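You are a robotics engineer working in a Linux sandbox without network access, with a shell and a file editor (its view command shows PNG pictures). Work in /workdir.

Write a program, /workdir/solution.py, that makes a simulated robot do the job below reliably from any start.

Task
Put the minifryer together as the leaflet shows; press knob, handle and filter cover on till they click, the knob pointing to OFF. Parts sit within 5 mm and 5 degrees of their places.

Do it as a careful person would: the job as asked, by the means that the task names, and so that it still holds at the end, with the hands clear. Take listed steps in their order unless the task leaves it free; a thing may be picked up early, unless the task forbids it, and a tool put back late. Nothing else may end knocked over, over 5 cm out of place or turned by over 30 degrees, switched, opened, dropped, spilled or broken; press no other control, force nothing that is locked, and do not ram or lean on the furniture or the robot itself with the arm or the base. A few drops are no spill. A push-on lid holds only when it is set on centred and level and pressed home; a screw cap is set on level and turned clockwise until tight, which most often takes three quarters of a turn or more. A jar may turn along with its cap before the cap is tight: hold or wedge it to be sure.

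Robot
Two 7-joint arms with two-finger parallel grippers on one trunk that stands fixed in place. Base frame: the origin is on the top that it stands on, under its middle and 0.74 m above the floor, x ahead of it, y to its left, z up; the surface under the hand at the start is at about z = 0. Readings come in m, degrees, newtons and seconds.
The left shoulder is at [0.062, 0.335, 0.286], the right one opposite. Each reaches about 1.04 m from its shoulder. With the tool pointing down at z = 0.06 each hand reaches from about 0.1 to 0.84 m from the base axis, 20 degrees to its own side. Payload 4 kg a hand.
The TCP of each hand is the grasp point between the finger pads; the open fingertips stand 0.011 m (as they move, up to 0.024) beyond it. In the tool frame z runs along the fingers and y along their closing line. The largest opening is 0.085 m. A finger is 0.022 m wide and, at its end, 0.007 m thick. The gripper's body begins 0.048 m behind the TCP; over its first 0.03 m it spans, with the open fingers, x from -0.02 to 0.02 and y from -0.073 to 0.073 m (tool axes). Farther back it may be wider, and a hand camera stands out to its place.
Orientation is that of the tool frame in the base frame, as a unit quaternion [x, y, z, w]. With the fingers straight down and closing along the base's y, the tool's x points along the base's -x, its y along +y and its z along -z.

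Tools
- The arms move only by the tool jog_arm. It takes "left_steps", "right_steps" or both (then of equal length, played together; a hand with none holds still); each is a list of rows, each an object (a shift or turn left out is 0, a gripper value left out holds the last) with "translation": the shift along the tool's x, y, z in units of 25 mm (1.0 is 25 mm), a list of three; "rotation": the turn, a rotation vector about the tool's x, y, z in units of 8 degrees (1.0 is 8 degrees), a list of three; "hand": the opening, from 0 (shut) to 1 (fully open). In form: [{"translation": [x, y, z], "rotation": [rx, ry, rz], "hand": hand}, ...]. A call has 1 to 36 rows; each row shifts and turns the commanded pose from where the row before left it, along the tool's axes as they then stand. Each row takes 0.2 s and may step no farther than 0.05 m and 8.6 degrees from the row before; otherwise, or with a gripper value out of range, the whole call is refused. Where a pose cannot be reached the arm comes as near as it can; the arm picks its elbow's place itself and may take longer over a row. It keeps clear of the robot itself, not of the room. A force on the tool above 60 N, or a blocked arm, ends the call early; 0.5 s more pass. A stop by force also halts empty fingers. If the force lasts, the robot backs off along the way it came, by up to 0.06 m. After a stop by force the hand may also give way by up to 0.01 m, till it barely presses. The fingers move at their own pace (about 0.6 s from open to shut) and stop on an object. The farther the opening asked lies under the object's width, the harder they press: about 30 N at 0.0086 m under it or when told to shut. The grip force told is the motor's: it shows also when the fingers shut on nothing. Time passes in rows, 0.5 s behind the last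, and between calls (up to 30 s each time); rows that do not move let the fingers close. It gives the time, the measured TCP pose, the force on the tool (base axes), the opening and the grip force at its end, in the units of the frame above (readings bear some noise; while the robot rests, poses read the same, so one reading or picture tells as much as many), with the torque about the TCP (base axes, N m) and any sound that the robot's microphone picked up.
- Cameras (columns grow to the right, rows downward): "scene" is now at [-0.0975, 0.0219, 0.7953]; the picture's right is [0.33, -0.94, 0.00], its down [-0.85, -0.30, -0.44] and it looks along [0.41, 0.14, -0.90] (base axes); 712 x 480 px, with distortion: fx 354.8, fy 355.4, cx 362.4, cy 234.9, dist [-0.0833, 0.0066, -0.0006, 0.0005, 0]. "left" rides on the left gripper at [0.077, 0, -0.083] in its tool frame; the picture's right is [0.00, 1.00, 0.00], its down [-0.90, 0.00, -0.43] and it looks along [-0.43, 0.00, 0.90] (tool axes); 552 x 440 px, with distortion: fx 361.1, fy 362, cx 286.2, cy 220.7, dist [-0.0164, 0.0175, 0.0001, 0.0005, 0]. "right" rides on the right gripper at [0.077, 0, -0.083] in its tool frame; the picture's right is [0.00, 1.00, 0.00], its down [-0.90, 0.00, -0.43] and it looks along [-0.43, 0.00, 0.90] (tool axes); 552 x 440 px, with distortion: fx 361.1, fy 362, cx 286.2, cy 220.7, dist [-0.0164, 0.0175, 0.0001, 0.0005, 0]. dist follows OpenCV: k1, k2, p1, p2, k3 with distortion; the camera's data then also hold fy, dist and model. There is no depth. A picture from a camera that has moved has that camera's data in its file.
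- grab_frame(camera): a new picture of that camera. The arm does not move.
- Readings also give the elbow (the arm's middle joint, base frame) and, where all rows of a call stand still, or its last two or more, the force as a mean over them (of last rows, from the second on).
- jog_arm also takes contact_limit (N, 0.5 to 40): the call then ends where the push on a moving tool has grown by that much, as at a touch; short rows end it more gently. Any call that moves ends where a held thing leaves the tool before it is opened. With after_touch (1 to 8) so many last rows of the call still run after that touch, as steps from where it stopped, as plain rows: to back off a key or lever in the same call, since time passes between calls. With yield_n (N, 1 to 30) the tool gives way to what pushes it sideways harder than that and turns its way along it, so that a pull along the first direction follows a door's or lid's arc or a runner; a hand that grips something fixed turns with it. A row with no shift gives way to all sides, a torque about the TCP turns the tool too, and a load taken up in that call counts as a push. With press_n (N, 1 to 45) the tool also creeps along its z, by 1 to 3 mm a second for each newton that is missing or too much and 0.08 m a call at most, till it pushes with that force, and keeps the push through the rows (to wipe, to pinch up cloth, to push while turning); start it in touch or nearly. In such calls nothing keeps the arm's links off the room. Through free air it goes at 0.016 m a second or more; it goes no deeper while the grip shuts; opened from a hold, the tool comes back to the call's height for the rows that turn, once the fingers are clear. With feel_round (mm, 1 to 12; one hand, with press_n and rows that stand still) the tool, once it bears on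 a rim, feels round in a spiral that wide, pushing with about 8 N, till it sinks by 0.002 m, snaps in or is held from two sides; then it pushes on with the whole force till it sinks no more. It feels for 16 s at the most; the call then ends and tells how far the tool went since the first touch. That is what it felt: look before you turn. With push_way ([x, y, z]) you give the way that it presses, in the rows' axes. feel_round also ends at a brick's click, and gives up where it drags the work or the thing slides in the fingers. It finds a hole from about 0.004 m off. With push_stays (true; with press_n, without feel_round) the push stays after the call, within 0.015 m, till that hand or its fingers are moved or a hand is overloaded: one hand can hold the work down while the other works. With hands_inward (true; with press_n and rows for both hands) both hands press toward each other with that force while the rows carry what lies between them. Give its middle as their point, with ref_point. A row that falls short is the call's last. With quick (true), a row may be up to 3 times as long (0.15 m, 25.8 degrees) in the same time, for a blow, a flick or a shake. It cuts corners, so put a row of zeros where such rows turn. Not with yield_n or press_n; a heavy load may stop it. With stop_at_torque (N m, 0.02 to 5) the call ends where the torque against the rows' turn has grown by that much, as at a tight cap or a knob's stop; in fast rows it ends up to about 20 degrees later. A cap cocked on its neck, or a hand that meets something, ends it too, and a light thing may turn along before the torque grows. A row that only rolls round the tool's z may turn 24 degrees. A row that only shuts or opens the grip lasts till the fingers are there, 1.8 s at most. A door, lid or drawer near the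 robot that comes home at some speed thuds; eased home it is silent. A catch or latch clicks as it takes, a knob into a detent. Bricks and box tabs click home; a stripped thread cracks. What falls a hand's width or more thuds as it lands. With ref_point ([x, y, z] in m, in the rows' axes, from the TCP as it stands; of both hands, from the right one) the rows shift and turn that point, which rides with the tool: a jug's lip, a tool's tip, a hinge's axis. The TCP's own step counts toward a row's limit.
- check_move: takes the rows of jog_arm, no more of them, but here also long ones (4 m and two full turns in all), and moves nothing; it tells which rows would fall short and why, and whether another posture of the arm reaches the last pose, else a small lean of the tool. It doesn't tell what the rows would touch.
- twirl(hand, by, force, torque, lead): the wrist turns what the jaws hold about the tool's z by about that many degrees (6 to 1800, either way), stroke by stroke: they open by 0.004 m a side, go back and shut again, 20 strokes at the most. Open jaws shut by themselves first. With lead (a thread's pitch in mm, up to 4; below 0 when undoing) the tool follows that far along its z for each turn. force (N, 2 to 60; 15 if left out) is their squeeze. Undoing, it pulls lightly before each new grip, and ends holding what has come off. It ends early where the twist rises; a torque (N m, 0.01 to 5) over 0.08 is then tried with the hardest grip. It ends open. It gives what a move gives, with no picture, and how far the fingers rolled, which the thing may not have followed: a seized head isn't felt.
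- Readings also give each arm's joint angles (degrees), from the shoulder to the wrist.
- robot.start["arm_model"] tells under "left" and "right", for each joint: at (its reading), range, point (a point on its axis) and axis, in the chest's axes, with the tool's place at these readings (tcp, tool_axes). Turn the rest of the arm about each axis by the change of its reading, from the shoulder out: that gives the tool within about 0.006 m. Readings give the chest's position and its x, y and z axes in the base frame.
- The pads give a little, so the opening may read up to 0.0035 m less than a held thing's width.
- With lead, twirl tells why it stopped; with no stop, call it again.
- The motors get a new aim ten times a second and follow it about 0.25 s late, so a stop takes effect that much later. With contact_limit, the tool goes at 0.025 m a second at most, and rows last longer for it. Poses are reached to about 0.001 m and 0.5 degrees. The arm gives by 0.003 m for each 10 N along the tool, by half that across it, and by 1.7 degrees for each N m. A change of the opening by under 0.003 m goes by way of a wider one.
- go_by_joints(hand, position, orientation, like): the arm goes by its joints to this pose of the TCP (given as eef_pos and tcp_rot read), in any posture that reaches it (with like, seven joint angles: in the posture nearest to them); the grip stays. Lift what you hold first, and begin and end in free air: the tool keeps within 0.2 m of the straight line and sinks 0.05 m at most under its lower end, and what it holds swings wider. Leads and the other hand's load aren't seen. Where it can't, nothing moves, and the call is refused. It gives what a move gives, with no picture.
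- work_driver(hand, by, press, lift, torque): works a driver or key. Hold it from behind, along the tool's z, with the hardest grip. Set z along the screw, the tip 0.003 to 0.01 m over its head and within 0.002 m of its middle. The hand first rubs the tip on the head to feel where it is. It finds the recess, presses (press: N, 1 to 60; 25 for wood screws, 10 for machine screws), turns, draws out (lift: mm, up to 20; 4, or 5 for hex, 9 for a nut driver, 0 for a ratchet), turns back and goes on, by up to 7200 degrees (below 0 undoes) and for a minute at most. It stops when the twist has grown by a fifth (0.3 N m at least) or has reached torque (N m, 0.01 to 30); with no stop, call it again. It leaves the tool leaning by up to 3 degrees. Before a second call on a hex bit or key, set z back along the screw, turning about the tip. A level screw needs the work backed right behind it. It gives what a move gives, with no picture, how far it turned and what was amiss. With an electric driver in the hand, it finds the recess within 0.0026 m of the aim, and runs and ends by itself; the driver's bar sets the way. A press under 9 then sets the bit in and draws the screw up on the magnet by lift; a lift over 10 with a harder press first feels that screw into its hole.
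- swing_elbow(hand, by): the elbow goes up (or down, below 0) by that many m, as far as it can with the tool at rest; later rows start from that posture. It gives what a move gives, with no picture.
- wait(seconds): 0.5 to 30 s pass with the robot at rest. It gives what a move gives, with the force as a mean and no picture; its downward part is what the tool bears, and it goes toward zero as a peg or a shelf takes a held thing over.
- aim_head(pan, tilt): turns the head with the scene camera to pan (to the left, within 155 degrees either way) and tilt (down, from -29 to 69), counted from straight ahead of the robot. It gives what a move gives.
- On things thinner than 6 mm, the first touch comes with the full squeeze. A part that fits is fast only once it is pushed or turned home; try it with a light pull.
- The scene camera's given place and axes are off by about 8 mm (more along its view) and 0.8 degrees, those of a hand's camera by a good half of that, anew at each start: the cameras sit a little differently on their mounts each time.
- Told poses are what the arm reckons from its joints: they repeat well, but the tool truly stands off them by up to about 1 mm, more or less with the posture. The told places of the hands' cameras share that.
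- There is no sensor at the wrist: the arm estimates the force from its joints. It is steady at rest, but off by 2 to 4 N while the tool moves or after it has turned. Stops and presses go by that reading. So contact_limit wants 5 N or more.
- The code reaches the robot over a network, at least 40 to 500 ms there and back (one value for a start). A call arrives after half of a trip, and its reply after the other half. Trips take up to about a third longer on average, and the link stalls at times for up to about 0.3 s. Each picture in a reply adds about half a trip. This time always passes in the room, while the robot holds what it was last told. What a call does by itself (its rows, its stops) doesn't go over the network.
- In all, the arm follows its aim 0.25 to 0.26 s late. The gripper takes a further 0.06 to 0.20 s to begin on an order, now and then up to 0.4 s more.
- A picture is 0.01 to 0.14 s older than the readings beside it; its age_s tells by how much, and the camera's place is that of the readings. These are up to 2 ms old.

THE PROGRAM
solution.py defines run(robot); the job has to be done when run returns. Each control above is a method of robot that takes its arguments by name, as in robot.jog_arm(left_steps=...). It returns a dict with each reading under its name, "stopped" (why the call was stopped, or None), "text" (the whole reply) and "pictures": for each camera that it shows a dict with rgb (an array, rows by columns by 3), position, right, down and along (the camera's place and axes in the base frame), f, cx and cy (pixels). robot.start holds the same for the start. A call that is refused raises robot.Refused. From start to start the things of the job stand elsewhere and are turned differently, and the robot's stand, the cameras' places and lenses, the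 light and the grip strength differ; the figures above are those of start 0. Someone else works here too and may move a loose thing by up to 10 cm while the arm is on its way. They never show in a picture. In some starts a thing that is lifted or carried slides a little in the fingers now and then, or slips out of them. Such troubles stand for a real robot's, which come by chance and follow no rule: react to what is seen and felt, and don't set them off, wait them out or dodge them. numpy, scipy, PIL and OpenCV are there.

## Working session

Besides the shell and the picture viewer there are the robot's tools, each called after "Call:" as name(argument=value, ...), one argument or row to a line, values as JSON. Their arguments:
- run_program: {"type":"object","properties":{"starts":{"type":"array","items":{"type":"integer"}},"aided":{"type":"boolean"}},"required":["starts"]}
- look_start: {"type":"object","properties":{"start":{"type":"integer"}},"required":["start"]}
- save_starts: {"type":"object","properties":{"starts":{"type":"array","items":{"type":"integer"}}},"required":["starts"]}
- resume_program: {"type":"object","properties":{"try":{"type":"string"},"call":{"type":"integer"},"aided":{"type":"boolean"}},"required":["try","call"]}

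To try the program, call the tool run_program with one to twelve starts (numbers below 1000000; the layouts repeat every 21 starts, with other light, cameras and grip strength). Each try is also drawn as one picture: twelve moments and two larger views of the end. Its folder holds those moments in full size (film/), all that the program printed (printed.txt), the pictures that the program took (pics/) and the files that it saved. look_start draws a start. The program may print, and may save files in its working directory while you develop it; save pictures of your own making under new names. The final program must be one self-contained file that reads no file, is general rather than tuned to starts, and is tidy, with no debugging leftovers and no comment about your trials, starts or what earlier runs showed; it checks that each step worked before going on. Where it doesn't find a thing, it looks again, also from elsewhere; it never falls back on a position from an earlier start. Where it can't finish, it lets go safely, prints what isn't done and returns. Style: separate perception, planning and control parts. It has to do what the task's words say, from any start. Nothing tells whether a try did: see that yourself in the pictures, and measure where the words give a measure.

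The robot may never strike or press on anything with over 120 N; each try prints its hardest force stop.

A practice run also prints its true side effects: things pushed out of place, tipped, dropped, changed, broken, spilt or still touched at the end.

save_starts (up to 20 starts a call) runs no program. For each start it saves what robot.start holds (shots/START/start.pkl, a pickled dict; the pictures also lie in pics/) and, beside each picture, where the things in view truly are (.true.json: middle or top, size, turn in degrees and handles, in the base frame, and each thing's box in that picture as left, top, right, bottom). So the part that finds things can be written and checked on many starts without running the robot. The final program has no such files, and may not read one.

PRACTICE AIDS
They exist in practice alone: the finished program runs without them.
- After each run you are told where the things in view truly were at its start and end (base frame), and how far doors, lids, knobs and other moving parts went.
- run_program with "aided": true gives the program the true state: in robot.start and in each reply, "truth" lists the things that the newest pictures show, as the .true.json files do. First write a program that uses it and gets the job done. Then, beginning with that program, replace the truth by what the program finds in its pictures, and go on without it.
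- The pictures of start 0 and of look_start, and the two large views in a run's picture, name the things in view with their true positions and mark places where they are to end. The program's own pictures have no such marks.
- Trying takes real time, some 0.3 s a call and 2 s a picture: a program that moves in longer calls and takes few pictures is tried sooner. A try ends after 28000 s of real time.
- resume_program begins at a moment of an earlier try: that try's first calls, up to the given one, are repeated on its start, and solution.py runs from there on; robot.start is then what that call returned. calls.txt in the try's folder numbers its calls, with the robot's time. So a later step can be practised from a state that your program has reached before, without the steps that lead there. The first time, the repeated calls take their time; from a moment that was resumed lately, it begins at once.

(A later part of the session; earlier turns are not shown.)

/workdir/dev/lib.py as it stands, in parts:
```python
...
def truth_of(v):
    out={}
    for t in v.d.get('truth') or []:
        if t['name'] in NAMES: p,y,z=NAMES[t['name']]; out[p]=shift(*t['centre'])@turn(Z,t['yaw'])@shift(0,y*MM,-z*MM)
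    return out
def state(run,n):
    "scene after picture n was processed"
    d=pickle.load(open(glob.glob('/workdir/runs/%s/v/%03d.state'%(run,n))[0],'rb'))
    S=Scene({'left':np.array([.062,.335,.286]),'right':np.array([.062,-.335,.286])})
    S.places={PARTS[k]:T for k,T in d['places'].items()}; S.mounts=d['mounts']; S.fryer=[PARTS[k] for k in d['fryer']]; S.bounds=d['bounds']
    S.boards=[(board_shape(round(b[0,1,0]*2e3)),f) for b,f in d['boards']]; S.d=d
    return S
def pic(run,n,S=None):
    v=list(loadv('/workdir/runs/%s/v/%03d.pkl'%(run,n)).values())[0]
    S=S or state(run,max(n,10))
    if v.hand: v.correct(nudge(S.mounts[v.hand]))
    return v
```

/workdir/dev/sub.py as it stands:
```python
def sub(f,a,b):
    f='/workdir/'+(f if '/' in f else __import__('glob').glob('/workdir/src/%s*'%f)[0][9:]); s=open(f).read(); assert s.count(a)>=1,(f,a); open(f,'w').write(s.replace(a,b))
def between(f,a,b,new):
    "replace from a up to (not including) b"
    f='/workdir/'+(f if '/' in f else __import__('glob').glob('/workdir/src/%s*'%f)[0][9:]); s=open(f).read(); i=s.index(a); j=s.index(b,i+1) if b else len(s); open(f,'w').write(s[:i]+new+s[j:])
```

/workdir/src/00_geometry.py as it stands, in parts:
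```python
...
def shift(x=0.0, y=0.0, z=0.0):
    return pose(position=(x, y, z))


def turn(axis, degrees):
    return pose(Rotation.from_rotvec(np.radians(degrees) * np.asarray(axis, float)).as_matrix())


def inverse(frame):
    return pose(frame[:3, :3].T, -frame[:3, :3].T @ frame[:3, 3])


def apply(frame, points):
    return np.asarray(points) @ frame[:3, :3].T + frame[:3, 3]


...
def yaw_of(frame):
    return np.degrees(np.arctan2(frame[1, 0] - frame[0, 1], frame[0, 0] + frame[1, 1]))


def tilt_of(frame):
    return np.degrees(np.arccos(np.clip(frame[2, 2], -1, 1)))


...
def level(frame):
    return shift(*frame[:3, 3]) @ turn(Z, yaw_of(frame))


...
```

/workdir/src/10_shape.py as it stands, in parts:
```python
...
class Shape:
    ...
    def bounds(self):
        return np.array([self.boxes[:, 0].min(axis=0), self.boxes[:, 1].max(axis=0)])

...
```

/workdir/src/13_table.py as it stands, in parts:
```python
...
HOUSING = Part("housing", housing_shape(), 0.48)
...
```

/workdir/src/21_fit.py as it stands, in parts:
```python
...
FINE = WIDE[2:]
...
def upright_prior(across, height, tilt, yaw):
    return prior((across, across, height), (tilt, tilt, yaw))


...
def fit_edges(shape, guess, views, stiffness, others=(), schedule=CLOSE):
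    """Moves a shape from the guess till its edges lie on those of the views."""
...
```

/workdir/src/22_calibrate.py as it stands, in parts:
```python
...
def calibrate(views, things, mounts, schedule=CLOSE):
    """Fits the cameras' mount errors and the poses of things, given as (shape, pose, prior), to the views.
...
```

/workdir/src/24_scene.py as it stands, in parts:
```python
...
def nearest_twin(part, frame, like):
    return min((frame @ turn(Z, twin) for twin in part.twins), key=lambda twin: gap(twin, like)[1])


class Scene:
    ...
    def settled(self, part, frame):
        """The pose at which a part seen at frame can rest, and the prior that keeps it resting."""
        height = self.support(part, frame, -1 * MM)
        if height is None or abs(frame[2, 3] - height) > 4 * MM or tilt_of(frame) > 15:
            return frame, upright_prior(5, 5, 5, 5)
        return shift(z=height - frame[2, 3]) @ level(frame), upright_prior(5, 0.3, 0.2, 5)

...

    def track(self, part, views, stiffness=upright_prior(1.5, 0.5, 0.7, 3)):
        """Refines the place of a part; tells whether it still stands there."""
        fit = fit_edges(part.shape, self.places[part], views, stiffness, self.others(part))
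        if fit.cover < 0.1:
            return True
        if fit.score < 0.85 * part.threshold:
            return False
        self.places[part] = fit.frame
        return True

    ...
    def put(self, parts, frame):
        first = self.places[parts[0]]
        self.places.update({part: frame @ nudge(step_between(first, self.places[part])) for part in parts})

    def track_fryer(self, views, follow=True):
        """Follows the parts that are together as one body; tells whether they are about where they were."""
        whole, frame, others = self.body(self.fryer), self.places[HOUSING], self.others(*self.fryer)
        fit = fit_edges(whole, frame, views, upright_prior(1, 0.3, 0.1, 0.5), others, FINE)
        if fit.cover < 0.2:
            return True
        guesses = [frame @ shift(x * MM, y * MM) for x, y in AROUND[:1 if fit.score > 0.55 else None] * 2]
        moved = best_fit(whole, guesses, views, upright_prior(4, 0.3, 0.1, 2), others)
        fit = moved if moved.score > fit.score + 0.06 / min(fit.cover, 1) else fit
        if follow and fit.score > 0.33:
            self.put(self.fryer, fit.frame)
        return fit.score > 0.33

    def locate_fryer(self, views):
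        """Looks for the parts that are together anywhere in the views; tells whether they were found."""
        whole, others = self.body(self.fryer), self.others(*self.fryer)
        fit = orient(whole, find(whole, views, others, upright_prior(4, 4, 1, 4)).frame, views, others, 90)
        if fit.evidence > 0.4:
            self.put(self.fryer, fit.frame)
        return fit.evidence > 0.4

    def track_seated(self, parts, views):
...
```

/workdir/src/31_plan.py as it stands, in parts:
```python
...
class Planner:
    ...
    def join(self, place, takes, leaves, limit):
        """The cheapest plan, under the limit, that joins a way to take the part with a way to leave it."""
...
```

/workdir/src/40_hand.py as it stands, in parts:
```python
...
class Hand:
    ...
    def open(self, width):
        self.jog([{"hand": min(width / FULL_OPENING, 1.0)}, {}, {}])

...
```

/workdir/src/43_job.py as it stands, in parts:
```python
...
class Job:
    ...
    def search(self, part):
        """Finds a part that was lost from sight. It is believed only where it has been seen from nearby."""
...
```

View /tmp/s.png

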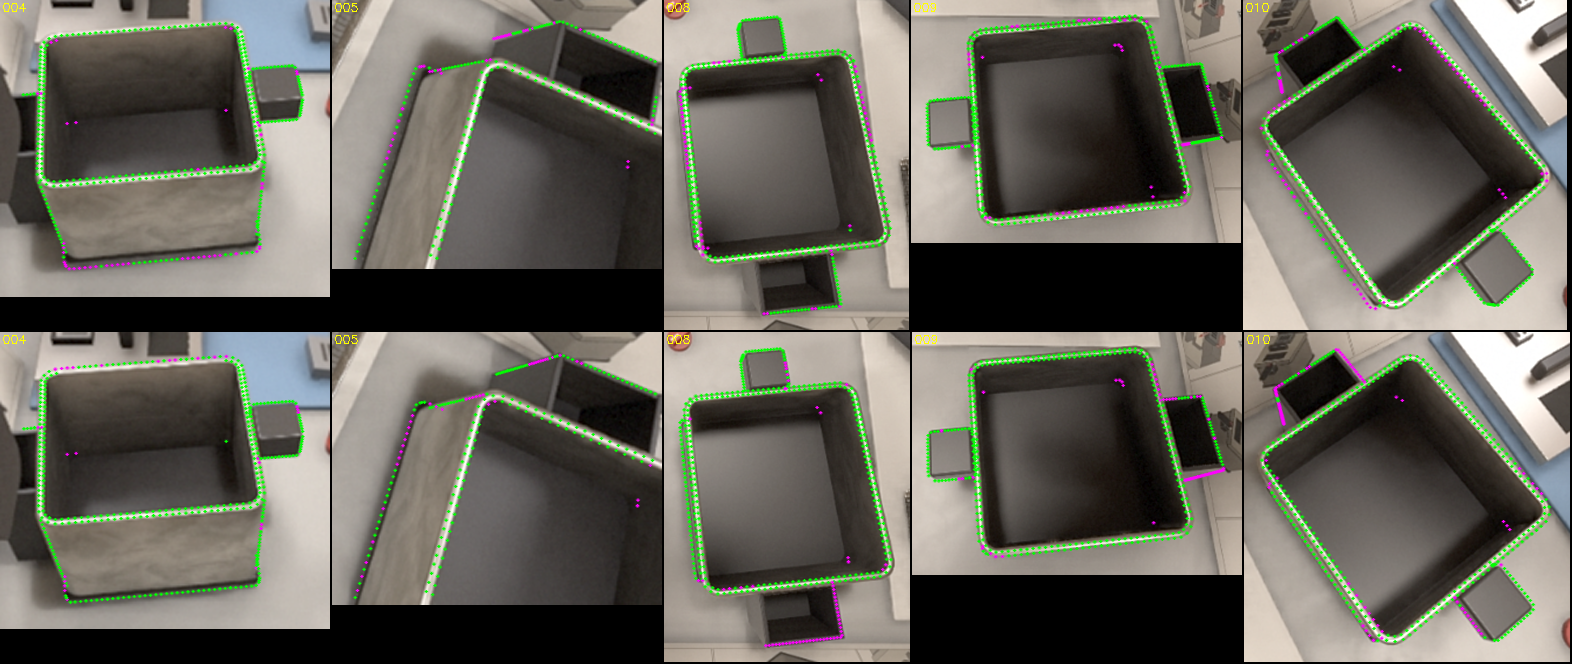

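```bash
cd /workdir/dev && cat > tmp.py <<'E'
from lib import *
from multiprocessing import Pool
def job(r):
    S=state(r,10); V=[pic(r,n,S) for n in range(1,11)]
    T={}
    for v in V: T.update(truth_of(v))
    out=[]
    for tilt in (0.2,0.03):
        marks=[]
        for p,f in S.places.items():
            g,st=S.settled(p,f)
            if g is not f:
                top=shift(z=p.shape.bounds[1,2]); l=level(f@top)@inverse(top); g=shift(z=g[2,3]-l[2,3])@l; st=upright_prior(5,.3,tilt,5)
            marks.append((p.shape,g,st))
        P,M=calibrate(V,marks,S.mounts,FINE)
        e=np.array([ (apply(f,p.shape.bounds.mean(0))-apply(nearest_twin(p,T[p],f),p.shape.bounds.mean(0)))*1e3 for p,f in zip(S.places,P) if tilt_of(f)<2])
        h=P[list(S.places).index(HOUSING)]
        out.append('mean %s sd %s Htilt %.2f'%(e.mean(0).round(1),e.std(0).round(2),tilt_of(h)))
    return r+' '+' | '.join(out)
with Pool(2) as P:
    for l in P.imap(job,[x.split('/')[-1] for x in sorted(glob.glob('/workdir/runs/02[67]_*'))]): print(l)
E
time python tmp.py; grep -n -i "pan" ../runs/027_start94/log.txt | head -60 | cut -c1-170
```

```text
026_start85 mean [ 0.6 -0.7 -0. ] sd [0.35 0.66 0.39] Htilt 0.26 | mean [ 0.6 -0.8 -0. ] sd [0.35 0.64 0.4 ] Htilt 0.03
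026_start86 mean [ 0.3  0.5 -0. ] sd [0.39 0.4  0.7 ] Htilt 0.41 | mean [ 0.3  0.5 -0.1] sd [0.39 0.52 0.73] Htilt 0.02
026_start87 mean [-0.1 -0.9 -0.1] sd [0.32 0.35 0.63] Htilt 0.37 | mean [-0.1 -0.9 -0.1] sd [0.32 0.32 0.64] Htilt 0.03
026_start88 mean [-0.1 -0.1 -0.1] sd [0.28 0.47 0.63] Htilt 0.35 | mean [-0.1 -0.1 -0.2] sd [0.31 0.44 0.59] Htilt 0.01
026_start89 mean [ 0.4 -0.9  0.1] sd [0.78 0.52 0.53] Htilt 0.10 | mean [ 0.4 -0.9  0. ] sd [0.78 0.52 0.55] Htilt 0.00
026_start90 mean [ 0.1 -0.5 -0. ] sd [0.87 0.67 0.61] Htilt 0.31 | mean [ 0.1 -0.5 -0.1] sd [0.86 0.64 0.61] Htilt 0.02
026_start91 mean [-0.4 -0.2  0.1] sd [0.38 0.45 0.64] Htilt 0.45 | mean [-0.4 -0.3  0. ] sd [0.37 0.41 0.69] Htilt 0.02
026_start92 mean [ 0.7 -0.3  0. ] sd [0.55 0.32 0.53] Htilt 0.13 | mean [ 0.6 -0.3  0.1] sd [0.56 0.33 0.53] Htilt 0.01
026_start93 mean [0.1 0.3 0.1] sd [0.49 0.34 0.44] Htilt 0.34 | mean [0.1 0.3 0.1] sd [0.48 0.37 0.43] Htilt 0.01
026_start94 mean [ 0.7 -0.4 -0. ] sd [0.37 0.6  0.66] Htilt 0.14 | mean [ 0.7 -0.3  0. ] sd [0.39 0.7  0.69] Htilt 0.01
027_start94 mean [ 0.6 -0.3 -0.1] sd [0.3  0.58 0.54] Htilt 0.10 | mean [ 0.7 -0.2 -0. ] sd [0.33 0.69 0.6 ] Htilt 0.01
027_start95 mean [0.6 0.8 0.2] sd [0.53 0.44 0.7 ] Htilt 0.37 | mean [0.6 0.9 0.2] sd [0.57 0.48 0.68] Htilt 0.04
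3:  91.3   v10 accept pan False   err(-0.8 -0.2 -1.1 yaw 0.4 tilt 0.9/0)
10:  91.3 PLAN pan left grip 6 lean 17 cost 1.4 seat
11: 136.7   v11 track pan True 0.90/1.0 (-0.1 1.0 0.4 | 0.4 0.3 0.1) err(-0.5 -0.2 0.2 yaw 0.3 tilt 0.4/0)
13: 142.8   v12 track pan True 0.84/0.7 (0.3 1.6 1.1 | 0.8 -0.1 0.2) err(-1.3 0.1 1.3 yaw 0.5 tilt 1.2/0)
15: 149.0   v13 track pan True 0.74/0.3 (2.6 4.4 -0.8 | 1.4 -0.9 0.3) err(-4.6 1.9 0.6 yaw 0.8 tilt 2.7/0)
17: 156.8   v14 held pan 0.59/0.3 0.64/0.4 (-0.1 3.2 -4.2 | 1.9 1.4 0.6) w 10.8 err(-4.0 0.8 -5.1 yaw 1.1 tilt 4.4/2)
18: 164.9   v15 held pan 0.56/0.4 0.61/0.3 (4.4 0.3 1.8 | 0.3 -2.5 -0.3) w 10.8 err(3.4 -3.6 -3.9 yaw 0.7 tilt 1.9/3)
20: 168.4   v16 held pan 0.59/0.3 0.60/0.3 (1.9 -0.3 1.4 | -0.4 -0.9 0.4) w 10.8 err(3.6 -4.9 -2.3 yaw 1.0 tilt 1.2/3)
22: 171.6   v17 held pan 0.60/0.3 0.62/0.3 (-0.5 0.4 -0.3 | 0.3 0.1 -0.5) w 10.8 err(2.8 -4.6 -3.0 yaw 0.0 tilt 0.0/4)
26: 188.7   v18 held pan 0.57/0.3 0.62/0.3 (3.2 -0.2 1.5 | -0.2 -1.7 0.1) w 10.8 err(3.5 -5.8 -0.2 yaw 0.5 tilt 1.4/4)
28: 191.6   v19 held pan 0.61/0.3 0.62/0.3 (0.1 -0.1 -0.0 | -0.0 0.0 0.1) w 10.8 err(2.6 -6.3 -0.9 yaw 0.7 tilt 0.0/5)
30: 194.9   v20 held pan 0.62/0.3 0.62/0.3 (-0.0 0.2 0.1 | 0.1 -0.1 -0.2) w 10.8 err(2.7 -6.2 -1.1 yaw 0.4 tilt 0.0/5)
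33: 201.4   v21 held pan 0.64/0.3 0.62/0.3 (0.2 0.1 0.1 | 0.1 -0.0 0.1) w 10.8 err(2.8 -6.5 -0.7 yaw 0.6 tilt 0.0/5)
35: 204.2   v22 held pan 0.63/0.3 0.63/0.3 (0.0 0.0 0.0 | 0.0 -0.0 -0.0) w 10.8 err(2.9 -5.8 -0.7 yaw 0.6 tilt 0.0/5)
37: 207.3   v23 held pan 0.63/0.3 0.64/0.3 (0.0 0.1 0.0 | 0.1 -0.0 -0.1) w 10.8 err(2.3 -6.5 -0.7 yaw 0.5 tilt 0.0/5)
40: 213.4 SETBACK the pan would not go home
45: 241.6   v25 find_fallen pan 0.93/2.0 at [0.275 0.188 0.008] tilt 0 0.93/2.0 0.93/2.0 0.93/2.0  
46: 241.6   v25 accept pan False 0.93/2.0  err(-0.4 0.2 0.1 yaw -0.0 tilt 0.1/0)
47: 241.6 PLAN pan left grip 0 lean 17 cost 1.4 seat
48: 252.7   v26 track pan True 0.90/1.0 (0.3 -0.2 0.3 | -0.4 -0.1 0.1) err(-0.2 0.0 0.4 yaw 0.0 tilt 0.4/0)
50: 258.9   v27 track pan True 0.84/0.7 (-0.0 -1.1 0.5 | -0.6 -0.1 0.2) err(-0.7 0.1 0.9 yaw 0.2 tilt 1.0/0)
52: 265.1   v28 track pan True 0.79/0.3 (-2.6 -3.2 -0.8 | -0.9 0.9 0.2) err(-3.1 1.9 0.1 yaw 0.4 tilt 2.0/0)
54: 272.8   v29 held pan 0.72/0.3 0.68/0.3 (-2.2 -2.1 0.7 | -1.0 0.4 0.4) w 10.8 err(-3.0 2.7 -0.2 yaw 0.3 tilt 2.5/3)
55: 280.8   v30 held pan 0.62/0.3 0.63/0.3 (0.0 -0.2 -0.1 | -0.3 -0.0 -0.3) w 10.8 err(2.9 -2.5 0.1 yaw 0.0 tilt 0.0/2)
57: 284.3   v31 held pan 0.64/0.3 0.61/0.3 (-0.0 -0.1 0.1 | -0.1 0.1 -0.1) w 10.8 err(3.0 -2.5 -0.1 yaw 0.4 tilt 0.1/2)
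59: 287.4   v32 held pan 0.64/0.3 0.65/0.3 (-0.1 0.0 0.0 | 0.2 0.0 0.1) w 10.8 err(2.9 -2.7 0.1 yaw 0.5 tilt 0.0/2)
63: 304.5   v33 held pan 0.63/0.3 0.64/0.3 (-0.1 0.1 0.1 | -0.1 0.1 -0.0) w 10.8 err(2.3 -3.0 0.4 yaw 0.4 tilt 0.0/3)
65: 307.3   v34 held pan 0.63/0.3 0.63/0.3 (-0.2 0.0 0.1 | 0.0 0.1 0.0) w 10.8 err(2.9 -3.0 0.8 yaw 0.4 tilt 0.0/3)
67: 310.7   v35 held pan 0.63/0.3 0.64/0.3 (-0.1 0.0 0.1 | 0.1 0.1 -0.0) w 10.8 err(3.1 -3.1 0.7 yaw -0.1 tilt 0.0/3)
71: 327.7   v36 held pan 0.62/0.3 0.62/0.3 (-0.2 0.2 0.2 | -0.1 0.1 -0.1) w 10.8 err(2.9 -2.9 0.7 yaw 0.5 tilt 0.0/3)
73: 330.6   v37 held pan 0.62/0.3 0.59/0.3 (-0.1 -0.0 0.1 | 0.1 0.1 -0.1) w 10.8 err(2.7 -3.0 1.0 yaw 0.5 tilt 0.0/3)
75: 333.8   v38 held pan 0.62/0.3 0.62/0.3 (-0.1 -0.0 0.1 | 0.2 0.1 -0.0) w 10.8 err(2.5 -3.1 0.7 yaw 0.4 tilt 0.0/3)
79: 349.5 SETBACK the pan would not go home
84: 378.6   v40 find_fallen pan 0.91/2.0 at [0.276 0.187 0.008] tilt 0 0.91/2.0 0.91/2.0 0.91/2.0  
85: 378.6   v40 accept pan False 0.91/2.0  err(-0.5 0.3 0.2 yaw -0.1 tilt 0.1/0)
86: 378.6 PLAN pan left grip 3 lean 17 cost 1.4 seat
87: 391.4   v41 track pan True 0.91/1.0 (0.6 0.9 0.1 | 0.3 0.1 -0.1) err(0.2 -0.4 0.3 yaw -0.2 tilt 0.4/0)
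89: 397.7   v42 track pan True 0.83/0.8 (1.0 0.4 0.4 | 0.5 -0.1 -0.1) err(0.2 -1.3 0.7 yaw -0.3 tilt 0.9/0)
91: 403.7   v43 track pan True 0.72/0.3 (-0.9 3.8 -0.4 | 1.6 0.4 -0.3) err(2.6 -0.7 0.3 yaw -0.6 tilt 2.5/0)
93: 411.6   v44 held pan 0.63/0.3 0.71/0.3 (-4.4 2.1 -1.9 | 1.2 2.2 -0.2) w 10.8 err(3.3 1.8 -2.2 yaw -0.9 tilt 2.4/2)
94: 420.4   v45 held pan 0.58/0.3 0.58/0.3 (0.0 0.0 -0.1 | 0.0 -0.0 -0.0) w 10.8 err(-3.9 -1.4 -1.4 yaw -0.7 tilt 0.0/3)
96: 423.8   v46 held pan 0.57/0.3 0.57/0.3 (-0.2 -0.1 0.1 | -0.1 0.1 -0.1) w 10.8 err(-3.5 -2.3 -2.1 yaw -0.8 tilt 0.0/3)
98: 427.1   v47 held pan 0.59/0.3 0.60/0.3 (-1.0 0.0 0.8 | -0.0 0.6 0.0) w 10.8 err(-4.0 -3.2 -0.7 yaw -1.2 tilt 0.0/4)
102: 444.0   v48 held pan 0.59/0.3 0.61/0.3 (-0.2 0.2 0.1 | 0.1 0.1 -0.0) w 10.8 err(-3.3 -2.8 -0.3 yaw -0.5 tilt 0.0/4)
104: 447.0   v49 held pan 0.60/0.3 0.61/0.3 (-0.1 0.0 0.1 | 0.0 0.1 0.0) w 10.8 err(-3.1 -3.3 -0.4 yaw -0.5 tilt 0.0/4)
106: 450.2   v50 held pan 0.60/0.3 0.63/0.3 (-0.2 0.0 0.1 | 0.0 0.1 0.0) w 10.8 err(-3.0 -3.2 -0.5 yaw -0.5 tilt 0.0/4)
110: 467.0   v51 held pan 0.60/0.3 0.61/0.3 (-0.1 0.1 0.1 | 0.0 0.1 -0.0) w 10.8 err(-3.6 -2.7 -0.7 yaw -0.4 tilt 0.0/4)
112: 469.8   v52 held pan 0.60/0.3 0.62/0.3 (-0.1 -0.0 0.1 | 0.0 0.1 0.0) w 10.8 err(-3.3 -3.1 -0.2 yaw -0.4 tilt 0.0/4)
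114: 473.0   v53 held pan 0.61/0.3 0.63/0.3 (-0.1 0.0 0.1 | 0.0 0.1 0.0) w 10.8 err(-3.0 -3.1 -0.7 yaw -0.8 tilt 0.0/4)
118: 488.5 SETBACK the pan would not go home
123: 518.2   v55 find_fallen pan 0.91/1.9 at [0.276 0.185 0.008] tilt 0 0.91/1.9 0.91/1.9 0.91/1.9  
124: 518.2   v55 accept pan False 0.90/1.9  err(-0.2 0.1 0.0 yaw -0.3 tilt 0.1/0)
125: 518.2 PLAN pan right grip 3 lean 17 cost 1.5 seat
126: 531.0   v56 track pan True 0.91/1.0 (0.3 1.6 0.6 | 0.4 0.0 -0.2) err(1.0 -0.2 0.6 yaw -0.5 tilt 0.4/0)
128: 536.9   v57 track pan True 0.83/0.7 (0.2 -0.3 -0.3 | -0.2 -0.0 0.2) err(0.9 -0.4 0.3 yaw -0.3 tilt 0.2/0)
130: 543.1   v58 track pan True 0.78/0.2 (-0.7 -3.2 -0.2 | -1.4 0.3 0.4) err(-1.1 0.0 0.0 yaw 0.2 tilt 1.3/0)
132: 550.9   v59 held pan 0.59/0.3 0.74/0.2 (1.4 -4.3 -0.7 | -2.0 -0.7 0.8) w 10.8 err(-1.5 -2.2 -1.6 yaw 0.5 tilt 2.8/1)
133: 556.9   v60 held pan 0.71/0.2 0.70/0.2 (0.0 0.2 0.0 | 0.1 0.0 0.1) w 10.8 err(-1.7 -1.5 -2.6 yaw 0.8 tilt 0.0/2)
135: 560.4   v61 held pan 0.72/0.2 0.72/0.2 (0.0 0.1 0.0 | 0.1 0.0 0.0) w 10.8 err(-1.5 -1.1 -2.0 yaw 0.3 tilt 0.0/2)
137: 564.4   v62 held pan 0.69/0.2 0.69/0.2 (-0.1 -0.1 0.0 | -0.1 0.0 -0.0) w 10.8 err(-1.6 -1.7 -1.5 yaw 0.6 tilt 0.0/2)
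real	0m15.597s
user	0m19.721s
sys	0m0.864s
```

```bash
cd /workdir/dev && cat > tmp.py <<'E'
from sub import *
sub('24','''        return shift(z=height - frame[2, 3]) @ level(frame), upright_prior(5, 0.3, 0.2, 5)''','''        x, y, _ = apply(frame, part.shape.bounds[1] * Z)  # the top is seen best
        return shift(x, y, height) @ turn(Z, yaw_of(frame)), upright_prior(5, 0.3, 0.05, 5)''')
sub('24','stiffness=upright_prior(1.5, 0.5, 0.7, 3)','stiffness=upright_prior(1.5, 0.4, 0.2, 3)')
sub('24','upright_prior(1, 0.3, 0.1, 0.5), others, FINE)','upright_prior(1, 0.2, 0.02, 0.5), others, FINE)')
sub('24','upright_prior(4, 0.3, 0.1, 2), others)\n        fit = moved','upright_prior(4, 0.2, 0.02, 2), others)\n        fit = moved')
between('24','''        if fit.evidence > 0.4:
            self.put(self.fryer''','''        return fit.evidence > 0.4''','''        if fit.evidence > 0.4:
            guess, stiffness = self.settled(HOUSING, fit.frame)
            self.put(self.fryer, fit_edges(whole, guess, views, stiffness, others).frame)
''')
E
python tmp.py; grep -n -i -B1 -A1 "handle" ../runs/027_start95/log.txt | sed -n 4,90p | cut -c1-190
```

```text
--
105- 397.6 DONE basket (2.9 -0.9 0.0 | -0.1 0.0 -0.0) TRUE(-2 -1 -1 yaw 0 tilt 0)
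106: 397.6 PLAN handle left grip 5 lean 0 cost 0.1 seat
107: 414.7   v52 track handle True 0.79/1.0 (-0.1 -0.5 0.2 | -0.2 -0.0 -0.1) err(0.2 0.3 0.9 yaw 0.0 tilt 0.2/0)
108- 418.0     #200 l jog_arm {'hand': 38} z 250.6 w 37.7 F [0.5, -1.2, -2.5] G 0.0  
109: 421.2   v53 track handle True 0.90/1.0 (0.1 0.5 0.1 | 0.4 -0.0 0.1) err(0.6 0.2 0.8 yaw 0.2 tilt 0.2/0)
110- 425.7     #204 l jog_arm {'contact_limit': 8} z 28.0 w 37.7 F [0.8, 0.8, -0.3] G 0.0  
111: 426.8   v54 track handle True 0.90/1.0 (-0.4 0.2 -0.3 | 0.3 0.2 0.1) err(0.7 0.5 0.3 yaw 0.2 tilt 0.5/0)
112- 428.7     #207 l jog_arm {'hand': 0} z 27.4 w 25.8 F [0.9, 0.0, -0.3] G 40.7  
113: 435.1   v55 held handle 0.90/1.0 0.90/1.0 (-0.2 -0.2 0.3 | -0.4 -0.1 0.3) w 25.8 err(0.9 0.6 0.8 yaw 0.4 tilt 0.2/0)
114: 438.6   v56 held handle 0.85/1.0 0.85/1.0 (0.1 -0.1 -0.1 | -0.1 -0.2 -0.0) w 25.8 err(0.7 0.6 0.8 yaw -0.1 tilt 0.4/0)
115- 438.6   v56 track_fryer housing True 0.57/0.3 0.57/0.3 (-0.6 0.8 -0.1 | 0.1 -0.1 0.1) err(0.2 3.0 0.7 yaw 0.1 tilt 2.2/0)
116- 438.6   v56 track basket True 0.84/0.2 (0.0 -1.0 -0.1 | 0.0 0.0 -0.1) err(-0.9 0.4 1.7 yaw -0.0 tilt 0.0/0)
117: 442.1   v57 held handle 0.87/1.0 0.87/1.0 (-0.0 -0.0 -0.1 | -0.1 -0.0 -0.0) w 25.8 err(0.4 0.7 0.8 yaw -0.1 tilt 0.0/1)
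118- 442.1   v57 track_fryer housing True 0.48/0.2 (0.0 0.0 0.0 | 0.0 0.0 0.0) err(0.2 3.0 0.7 yaw 0.1 tilt 2.2/0)
119- 442.1   v57 track basket True 0.81/0.1 (0.0 0.0 0.0 | 0.0 0.0 0.0) err(-0.9 0.4 1.7 yaw -0.0 tilt 0.0/0)
120: 444.8   v58 held handle 0.86/1.0 0.86/1.0 (-0.1 0.1 0.3 | 0.5 0.2 0.0) w 25.8 err(0.3 0.9 1.2 yaw -0.0 tilt 0.0/1)
121- 444.8   v58 track_fryer housing True 0.39/0.1 (0.0 0.0 0.0 | 0.0 0.0 0.0) err(0.2 3.0 0.7 yaw 0.1 tilt 2.2/0)
--
124- 465.1     #222 l jog_arm {'press_n': 22, 'feel_round': 4} z 165.5 w 25.8 F [0.2, 0.9, 10.1] G 41.2  
125: 468.3   v59 held handle 0.88/1.0 0.88/1.0 (0.0 -0.1 -0.1 | -0.3 -0.1 -0.1) w 25.8 err(-0.1 0.8 1.2 yaw -0.3 tilt 0.0/0)
126- 468.3   v59 track_fryer housing True 0.47/0.2 (0.0 0.0 0.0 | 0.0 0.0 0.0) err(0.2 3.0 0.7 yaw 0.1 tilt 2.2/0)
127- 468.3   v59 track basket True 0.78/0.1 (0.0 0.0 0.0 | 0.0 0.0 0.0) err(-1.9 1.4 1.7 yaw -0.0 tilt 0.0/0)
128: 470.8   v60 held handle 0.83/1.0 0.83/1.0 (0.1 0.0 0.0 | 0.1 -0.2 -0.0) w 25.8 err(0.1 0.5 0.6 yaw 0.2 tilt 0.0/0)
129- 470.8   v60 track_fryer housing True 0.45/0.2 (0.0 0.0 0.0 | 0.0 0.0 0.0) err(0.2 3.0 0.7 yaw 0.1 tilt 2.2/0)
130- 470.8   v60 track basket True 0.80/0.1 (0.0 0.0 0.0 | 0.0 0.0 0.0) err(-1.9 1.4 1.7 yaw -0.0 tilt 0.0/0)
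131: 473.7   v61 held handle 0.85/1.0 0.85/1.0 (-0.1 0.0 0.1 | 0.1 0.1 0.0) w 25.8 err(0.6 0.4 1.1 yaw 0.2 tilt 0.0/1)
132- 473.7   v61 track_fryer housing True 0.41/0.1 (0.0 0.0 0.0 | 0.0 0.0 0.0) err(0.2 3.0 0.7 yaw 0.1 tilt 2.2/0)
--
135- 494.0     #235 l jog_arm {'press_n': 22, 'feel_round': 4} z 165.4 w 25.8 F [-0.4, 0.3, 9.2] G 41.2  
136: 497.2   v62 held handle 0.84/1.0 0.84/1.0 (0.0 -0.0 -0.1 | -0.0 -0.0 -0.0) w 25.8 err(0.8 0.2 0.5 yaw 0.1 tilt 0.0/1)
137- 497.2   v62 track_fryer housing True 0.37/0.2 (0.0 0.0 0.0 | 0.0 0.0 0.0) err(0.2 3.0 0.7 yaw 0.1 tilt 2.2/0)
138- 497.2   v62 track basket True 0.41/0.1 (0.0 0.0 0.0 | 0.0 0.0 0.0) err(-5.9 1.4 0.7 yaw -0.0 tilt 0.0/0)
139: 499.7   v63 held handle 0.85/1.0 0.85/1.0 (-0.1 -0.0 -0.0 | -0.2 0.1 0.0) w 25.8 err(1.0 0.6 1.2 yaw -0.1 tilt 0.0/0)
140- 499.7   v63 track_fryer housing True 0.39/0.2 (0.0 0.0 0.0 | 0.0 0.0 0.0) err(0.2 3.0 0.7 yaw 0.1 tilt 2.2/0)
141- 499.7   v63 track basket True 0.40/0.1 (0.0 0.0 0.0 | 0.0 0.0 0.0) err(-5.9 1.4 0.7 yaw -0.0 tilt 0.0/0)
142: 502.5   v64 held handle 0.87/1.0 0.87/1.0 (0.0 0.1 0.0 | 0.2 -0.0 -0.0) w 25.8 err(0.2 1.3 1.1 yaw -0.1 tilt 0.0/1)
143- 502.5   v64 track_fryer housing True 0.36/0.1 (0.0 0.0 0.0 | 0.0 0.0 0.0) err(0.2 3.0 0.7 yaw 0.1 tilt 2.2/0)
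--
146- 522.8     #248 l jog_arm {'press_n': 22, 'feel_round': 4} z 165.5 w 25.8 F [-2.5, 2.7, 8.5] G 40.4  
147: 524.9 SETBACK the handle would not go home
148- 534.2     #254 l jog_arm {'contact_limit': 8} z 27.7 w 25.8 F [0.1, 0.0, 0.6] G 40.4  STOP stopped in row 13 (left hand): the force on the tool changed by as much as was asked; the comm
--
151- 554.2   v66 track_fryer housing True 0.54/0.6 0.54/0.6 0.41/0.6 (0.0 -0.0 0.3 | 0.0 0.1 0.0) err(0.2 2.8 1.0 yaw 0.1 tilt 2.3/0)
152: 554.2   v66 find_fallen handle 0.95/2.0 at [ 0.164 -0.125  0.001] tilt 1 0.95/2.0 0.95/2.0 0.95/2.0  
153: 554.2   v66 accept handle False 0.95/2.0  err(0.0 0.3 0.2 yaw 0.0 tilt 0.0/0)
154: 554.2 PLAN handle left grip 16 lean 0 cost 0.1 seat
155: 563.1   v67 track handle True 0.90/1.0 (0.4 -0.3 0.1 | -0.2 0.1 -0.1) err(-0.1 0.0 0.4 yaw -0.1 tilt 0.2/0)
156- 566.0     #269 l jog_arm {'hand': 38} z 251.1 w 38.4 F [-4.0, 1.0, 1.5] G 0.0  
157: 569.2   v68 track handle True 0.91/1.0 (0.1 -0.8 -0.0 | 0.2 -0.0 -0.0) err(-0.9 -0.1 0.3 yaw -0.1 tilt 0.0/0)
158- 573.9     #273 l jog_arm {'contact_limit': 8} z 28.2 w 38.4 F [1.3, -1.4, 1.3] G 0.1  
159: 575.0   v69 track handle True 0.90/0.8 (0.2 -0.3 0.0 | -0.3 0.1 0.1) err(-1.1 -0.4 0.6 yaw 0.0 tilt 0.4/0)
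160- 576.7     #276 l jog_arm {'hand': 0} z 27.9 w 25.8 F [2.0, -0.8, 0.8] G 40.8  
161: 583.0   v70 held handle 0.84/0.8 0.86/0.8 (0.2 -0.1 0.2 | 0.1 0.1 0.1) w 25.8 err(-0.9 0.4 0.3 yaw -0.0 tilt 0.4/0)
162: 586.7   v71 held handle 0.86/0.8 0.87/0.8 (-0.0 0.1 0.2 | -0.1 -0.0 0.0) w 25.8 err(-0.7 0.5 0.1 yaw -0.0 tilt 0.3/1)
163- 586.7   v71 track_fryer housing True 0.50/0.3 0.50/0.3 0.34/0.3 (0.2 -1.1 -0.1 | 0.1 0.0 0.0) err(-1.0 2.5 0.9 yaw 0.2 tilt 2.3/0)
164- 586.7   v71 track basket True 0.67/0.6 (0.7 2.8 -0.1 | -0.0 -0.0 -0.1) err(-5.2 0.4 0.7 yaw -0.1 tilt 0.1/0)
165: 590.3   v72 held handle 0.83/0.8 0.81/0.8 (-0.0 -0.4 -0.0 | -0.8 0.0 0.0) w 25.8 err(-1.9 0.2 1.3 yaw -0.0 tilt 0.3/0)
166- 590.3   v72 track_fryer housing True 0.62/0.3 0.62/0.3 (0.4 -0.0 0.0 | -0.0 -0.1 -0.3) err(-0.9 2.1 0.9 yaw -0.1 tilt 2.3/0)
167- 590.3   v72 track basket True 0.67/0.6 (0.2 2.1 0.0 | -0.2 -0.1 -0.0) err(-2.9 0.3 0.9 yaw -0.4 tilt 0.2/0)
168: 593.3   v73 held handle 0.83/0.8 0.84/0.8 (-0.1 -0.0 0.0 | -0.2 0.2 0.1) w 25.8 err(-1.1 0.3 1.4 yaw 0.6 tilt 0.0/1)
169- 593.3   v73 track_fryer housing True 0.71/0.3 0.71/0.3 (0.2 0.1 -0.2 | 0.0 -0.1 0.1) err(-0.9 2.0 0.7 yaw -0.1 tilt 2.2/0)
170- 593.3   v73 track basket True 0.81/0.5 (-0.1 1.8 -0.0 | 0.0 -0.1 0.2) err(-1.1 0.5 0.6 yaw -0.1 tilt 0.3/0)
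171: 595.8   v74 held handle 0.84/0.8 0.85/0.8 (-0.1 -0.0 -0.0 | -0.0 0.4 0.1) w 25.8 err(-1.4 -0.4 1.2 yaw 0.1 tilt 0.0/1)
172- 595.8   v74 track_fryer housing True 0.78/0.3 0.78/0.3 (0.2 0.3 0.0 | 0.0 -0.0 0.0) err(-0.7 1.8 0.7 yaw -0.0 tilt 2.2/0)
--
181- 615.7   v77 track_seated basket True 0.84/2.5 0.84/2.5 0.84/2.5 (0.2 0.3 0.2 | 0.0 -0.0 -0.0) err(-0.5 0.3 0.9 yaw -0.4 tilt 0.2/0)
182: 615.7 DONE handle (0.7 1.1 -0.2 | 0.2 -0.1 -0.3) TRUE(-3 2 1 yaw -1 tilt 0)
183- 615.7 PLAN lid right grip 5 lean 0 cost 0.1 seat
--
295- 940.5 DONE filter cover (1.3 0.6 -2.1 | 0.1 0.0 -0.2) TRUE(-3 0 0 yaw -0 tilt 0)
296: 945.0 END real 786 s pan TRUE(-3 1 -0 yaw 0 tilt 0) control head TRUE(-1 2 -0 yaw 0 tilt 1) knob TRUE(-2 1 1 yaw 1 tilt 1) basket TRUE(-4 2 -0 yaw 0 tilt 0) handle TRUE(-3 2 1 yaw -1 ti
```

```bash
cd /workdir/dev && cat > tmp.py <<'E'
import glob,re
for f in sorted(glob.glob('/workdir/runs/0[12][0-9]_*/log.txt')):
    L=open(f).read().split('\n'); cur=None
    for i,l in enumerate(L):
        if m:=re.search(r'PLAN (.*) (l|r)\w+ grip (\S+) lean (\S+) cost (\S+) (\w+)',l): cur=m; eh=eb=None
        if cur and cur[1]=='handle':
            if m:=re.search(r'v(\d+) held handle.*err\((.*?) yaw',l): eh=[float(x) for x in m[2].split()]; n=m[1]
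            if m:=re.search(r'track basket True (\S+).*err\((.*?) yaw',l):
                eb=[float(x) for x in m[2].split()]
                if 'contact_limit' in L[i+1]:
                    s=''
                    for k in L[i+1:i+4]:
                        if '#' not in k or "'hand'" in k: break
                        z=re.search(r' z (\S+).*F (\[.*?\])',k); s+=' | %s z%s %s %s'%('feel' if 'feel_r' in k else 'press' if 'press_n' in k else 'down',z[1],z[2].replace(' ',''),'SNAP' if 'snap' in k else '')
                        if 'snap' in k: break
                    print(f.split('/')[-2],'v'+n,cur[2]+cur[3],m[1],'rel(%.1f %.1f)'%(eh[0]-eb[0],eh[1]-eb[1]),s)
E
python tmp.py; grep -n -A3 "feel_round" ../runs/027_start95/calls.txt | cut -c1-400 | head
```

```text
018_start63 v60 r16 0.79/0.5 rel(-0.6 0.5)  | down z153.3 [0.4,-0.7,1.5] SNAP
018_start64 v72 r17 0.85/0.5 rel(-0.5 1.4)  | down z158.6 [-1.9,-1.9,1.4] SNAP
018_start65 v60 l13 0.67/0.5 rel(0.1 -0.5)  | down z156.5 [1.1,0.8,2.1] SNAP
019_start66 v64 l15 0.75/0.5 rel(-0.4 1.2)  | down z155.8 [-0.7,0.4,0.6] SNAP
019_start67 v73 r8 0.80/0.1 rel(-1.4 -0.4)  | down z158.0 [0.9,-0.2,-1.2] SNAP
019_start69 v60 r7 0.83/0.1 rel(0.2 0.6)  | down z156.5 [-2.1,0.7,1.0] SNAP
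019_start71 v80 l15 0.72/0.5 rel(-0.8 0.6)  | down z155.6 [-0.5,-1.9,-0.8] SNAP
019_start73 v67 l5 0.00/0.0 rel(-0.1 1.3)  | down z153.3 [-0.4,0.4,1.6] SNAP
023_start83 v68 l15 0.75/0.5 rel(-0.5 1.3)  | down z167.5 [0.2,0.1,1.6]  | feel z155.1 [0.1,0.8,2.2] SNAP
023_start84 v93 r16 0.73/0.4 rel(-0.2 -0.1)  | down z153.6 [-1.8,-1.4,1.7] SNAP
026_start85 v66 r5 0.00/0.0 rel(-0.1 -1.1)  | down z154.0 [0.6,-1.4,0.8] SNAP
026_start86 v93 l13 0.70/0.5 rel(-0.5 0.9)  | down z156.2 [1.1,0.6,0.9] SNAP
026_start87 v83 l15 0.73/0.5 rel(-0.4 0.0)  | down z155.2 [-1.1,1.0,1.1] SNAP
026_start88 v61 r8 0.84/0.1 rel(0.2 -0.4)  | down z157.2 [-0.8,-0.8,0.1] SNAP
026_start89 v80 r15 0.72/0.5 rel(-1.3 1.0)  | down z156.2 [-0.4,-0.3,0.7]  | press z155.5 [-3.3,-4.1,19.4]  | feel z155.6 [2.4,-1.4,8.9] SNAP
026_start90 v61 r7 0.79/0.1 rel(-0.1 -0.7)  | down z155.5 [-0.9,-1.2,-0.6] SNAP
026_start91 v74 r15 0.71/0.5 rel(0.4 -0.1)  | down z155.2 [-1.4,-2.5,5.8] SNAP
026_start92 v77 l15 0.69/0.4 rel(-0.9 0.0)  | down z155.5 [0.8,-0.4,-0.7] SNAP
026_start93 v94 l17 0.82/0.4 rel(-0.1 0.7)  | down z155.4 [-0.5,-1.0,1.8] SNAP
027_start94 v121 l5 0.00/0.0 rel(0.1 0.9)  | down z165.1 [0.1,-0.1,0.8]  | feel z152.9 [0.2,-0.8,0.3] SNAP
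027_start95 v58 l5 0.00/0.0 rel(1.2 0.5)  | down z166.0 [-0.3,-0.2,0.5]  | feel z165.5 [0.2,0.9,10.1] 
027_start95 v61 l5 0.66/0.0 rel(2.5 -1.0)  | down z165.8 [0.9,0.5,0.9]  | feel z165.4 [-0.4,0.3,9.2] 
027_start95 v64 l5 0.00/0.0 rel(6.1 -0.1)  | down z165.7 [-1.0,0.3,1.1]  | feel z165.5 [-2.5,2.7,8.5] 
027_start95 v74 l16 0.82/0.5 rel(-0.5 -0.7)  | down z154.8 [0.2,1.8,1.5] SNAP
```

```bash
cd /workdir/dev && cat > t_snap.py <<'E'
# t_snap.py runglob part : outcome of each descent
import glob,re,sys
for part in sys.argv[2:]:
  print(part)
  for f in sorted(glob.glob('/workdir/runs/%s/log.txt'%sys.argv[1])):
    L=open(f).read().split('\n'); cur=None; out=''
    for i,l in enumerate(L):
        if m:=re.search(r'PLAN (.*) (l|r)\w+ grip (\S+) lean (\S+) cost (\S+) (\w+)',l): cur=m
        if cur and cur[1]==part and (' track' in l and 'track '+part not in l) and 'contact_limit' in L[i+1]:
            s=''
            for k in L[i+1:i+12]:
                if '#' not in k or "'hand'" in k: break
                z=re.search(r' z (\S+).*F (\[.*?\])',k); s+=' %s%.0f%s'%('feel' if 'feel_r' in k else 'press' if 'press_n' in k else 'd',float(z[1]),'*' if 'snap' in k else '')
                if 'snap' in k: break
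            out+=' ['+cur[2]+cur[3]+s+']'
    if out: print(f.split('/')[-2][9:]+out,end='; ')
  print()
E
python t_snap.py '0[12][0-9]_*' knob 'filter cover' 'control head' lid filter basket
```

```text
knob
63 [l5 d220 press219 feel210*]; 64 [r16 d220 press220 feel211*]; 65 [l5 d220 press218 feel210*]; 66 [l16 d212*]; 67 [l5 d213*]; 69 [l16 d212*]; 71 [r14 d214*]; 73 [r4 d212*]; 83 [l16 d211*]; 84 [l5 d212*]; 85 [r16 d215*]; 86 [l16 d212*]; 87 [l17 d213*]; 88 [l5 d213*]; 89 [l5 d212*]; 90 [l16 d211*]; 91 [r6 d213*]; 92 [r14 d213*]; 93 [l16 d214*]; 94 [r4 d220*]; 95 [l5 d212*]; 
filter cover
66 [r17 d159*]; 67 [l16 d170 feel160*]; 69 [l5 d169 feel158*]; 71 [l5 d169 feel159*]; 73 [r13 d162*]; 83 [r15 d162*]; 84 [l18 d161*]; 85 [l5 d159*]; 86 [l5 d168 feel158*]; 87 [r6 d170 feel161*]; 88 [l5 d168 feel158*]; 89 [l17 d159*]; 90 [l5 d159*]; 91 [l4 d170 feel160*]; 92 [l16 d160*]; 93 [l16 d159*]; 94 [r13 d162*]; 95 [r5 d169 feel159*]; 
control head
63 [r6 d261 feel261] [r6 d261 feel261] [r6 d261 feel261]; 63 [r15 d237] [r15 d166]; 64 [r5 d236] [r5 d237 feel166]; 65 [r15 d236] [r15 d166]; 66 [r7 d237] [r7 d237 feel166]; 67 [r16 d244] [r16 d173]; 68 [r15 d166]; 69 [r7 d167]; 71 [l15 d167]; 73 [r5 d172]; 83 [r16 d165]; 84 [r6 d237] [r6 d236 feel166]; 85 [r5 d242] [r5 d171]; 86 [r15 d262] [r15 d191]; 87 [r7 d171]; 88 [r16 d165]; 89 [r15 d165]; 90 [r7 d168]; 91 [r16 d165]; 92 [l15 d166]; 93 [l16 d168]; 94 [r5 d235] [r5 d165]; 94 [r4 d237] [r4 d166]; 95 [r16 d165]; 
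lid
63 [l16 d169]; 64 [l16 d175]; 66 [l5 d170]; 67 [l16 d172]; 69 [l5 d170]; 71 [l5 d170]; 73 [r5 d172]; 83 [l5 d170]; 84 [l5 d171]; 85 [l16 d170]; 86 [l5 d170]; 87 [l5 d170]; 88 [l16 d168]; 89 [l5 d178]; 90 [l5 d170]; 91 [l5 d169]; 92 [l5 d174]; 93 [l5 d169]; 94 [r5 d170]; 95 [r5 d175] [l16 d177]; 
filter
66 [l5 d169]; 67 [l5 d169]; 69 [r4 d171]; 71 [l4 d174]; 73 [l17 d171]; 83 [l4 d172]; 84 [l4 d174]; 85 [l16 d170]; 86 [r15 d172]; 87 [l5 d170]; 88 [l16 d169]; 89 [r5 d170]; 90 [r15 d172]; 91 [l16 d170]; 92 [r7 d172]; 93 [l16 d169]; 94 [l17 d170]; 95 [r14 d173]; 
basket
63 [l16 d147]; 64 [l16 d148]; 65 [l5 d145]; 66 [l16 d148]; 67 [l5 d234] [l5 d234 feel154]; 69 [l16 d147]; 71 [l15 d144]; 73 [l16 d147]; 83 [l16 d148]; 84 [l16 d147]; 85 [l16 d147]; 86 [l4 d149]; 87 [l16 d147]; 88 [l5 d147]; 89 [l5 d148]; 90 [l16 d147]; 91 [l16 d148]; 92 [l16 d148]; 93 [l16 d147]; 94 [l16 d147]; 95 [l16 d147]; 
```

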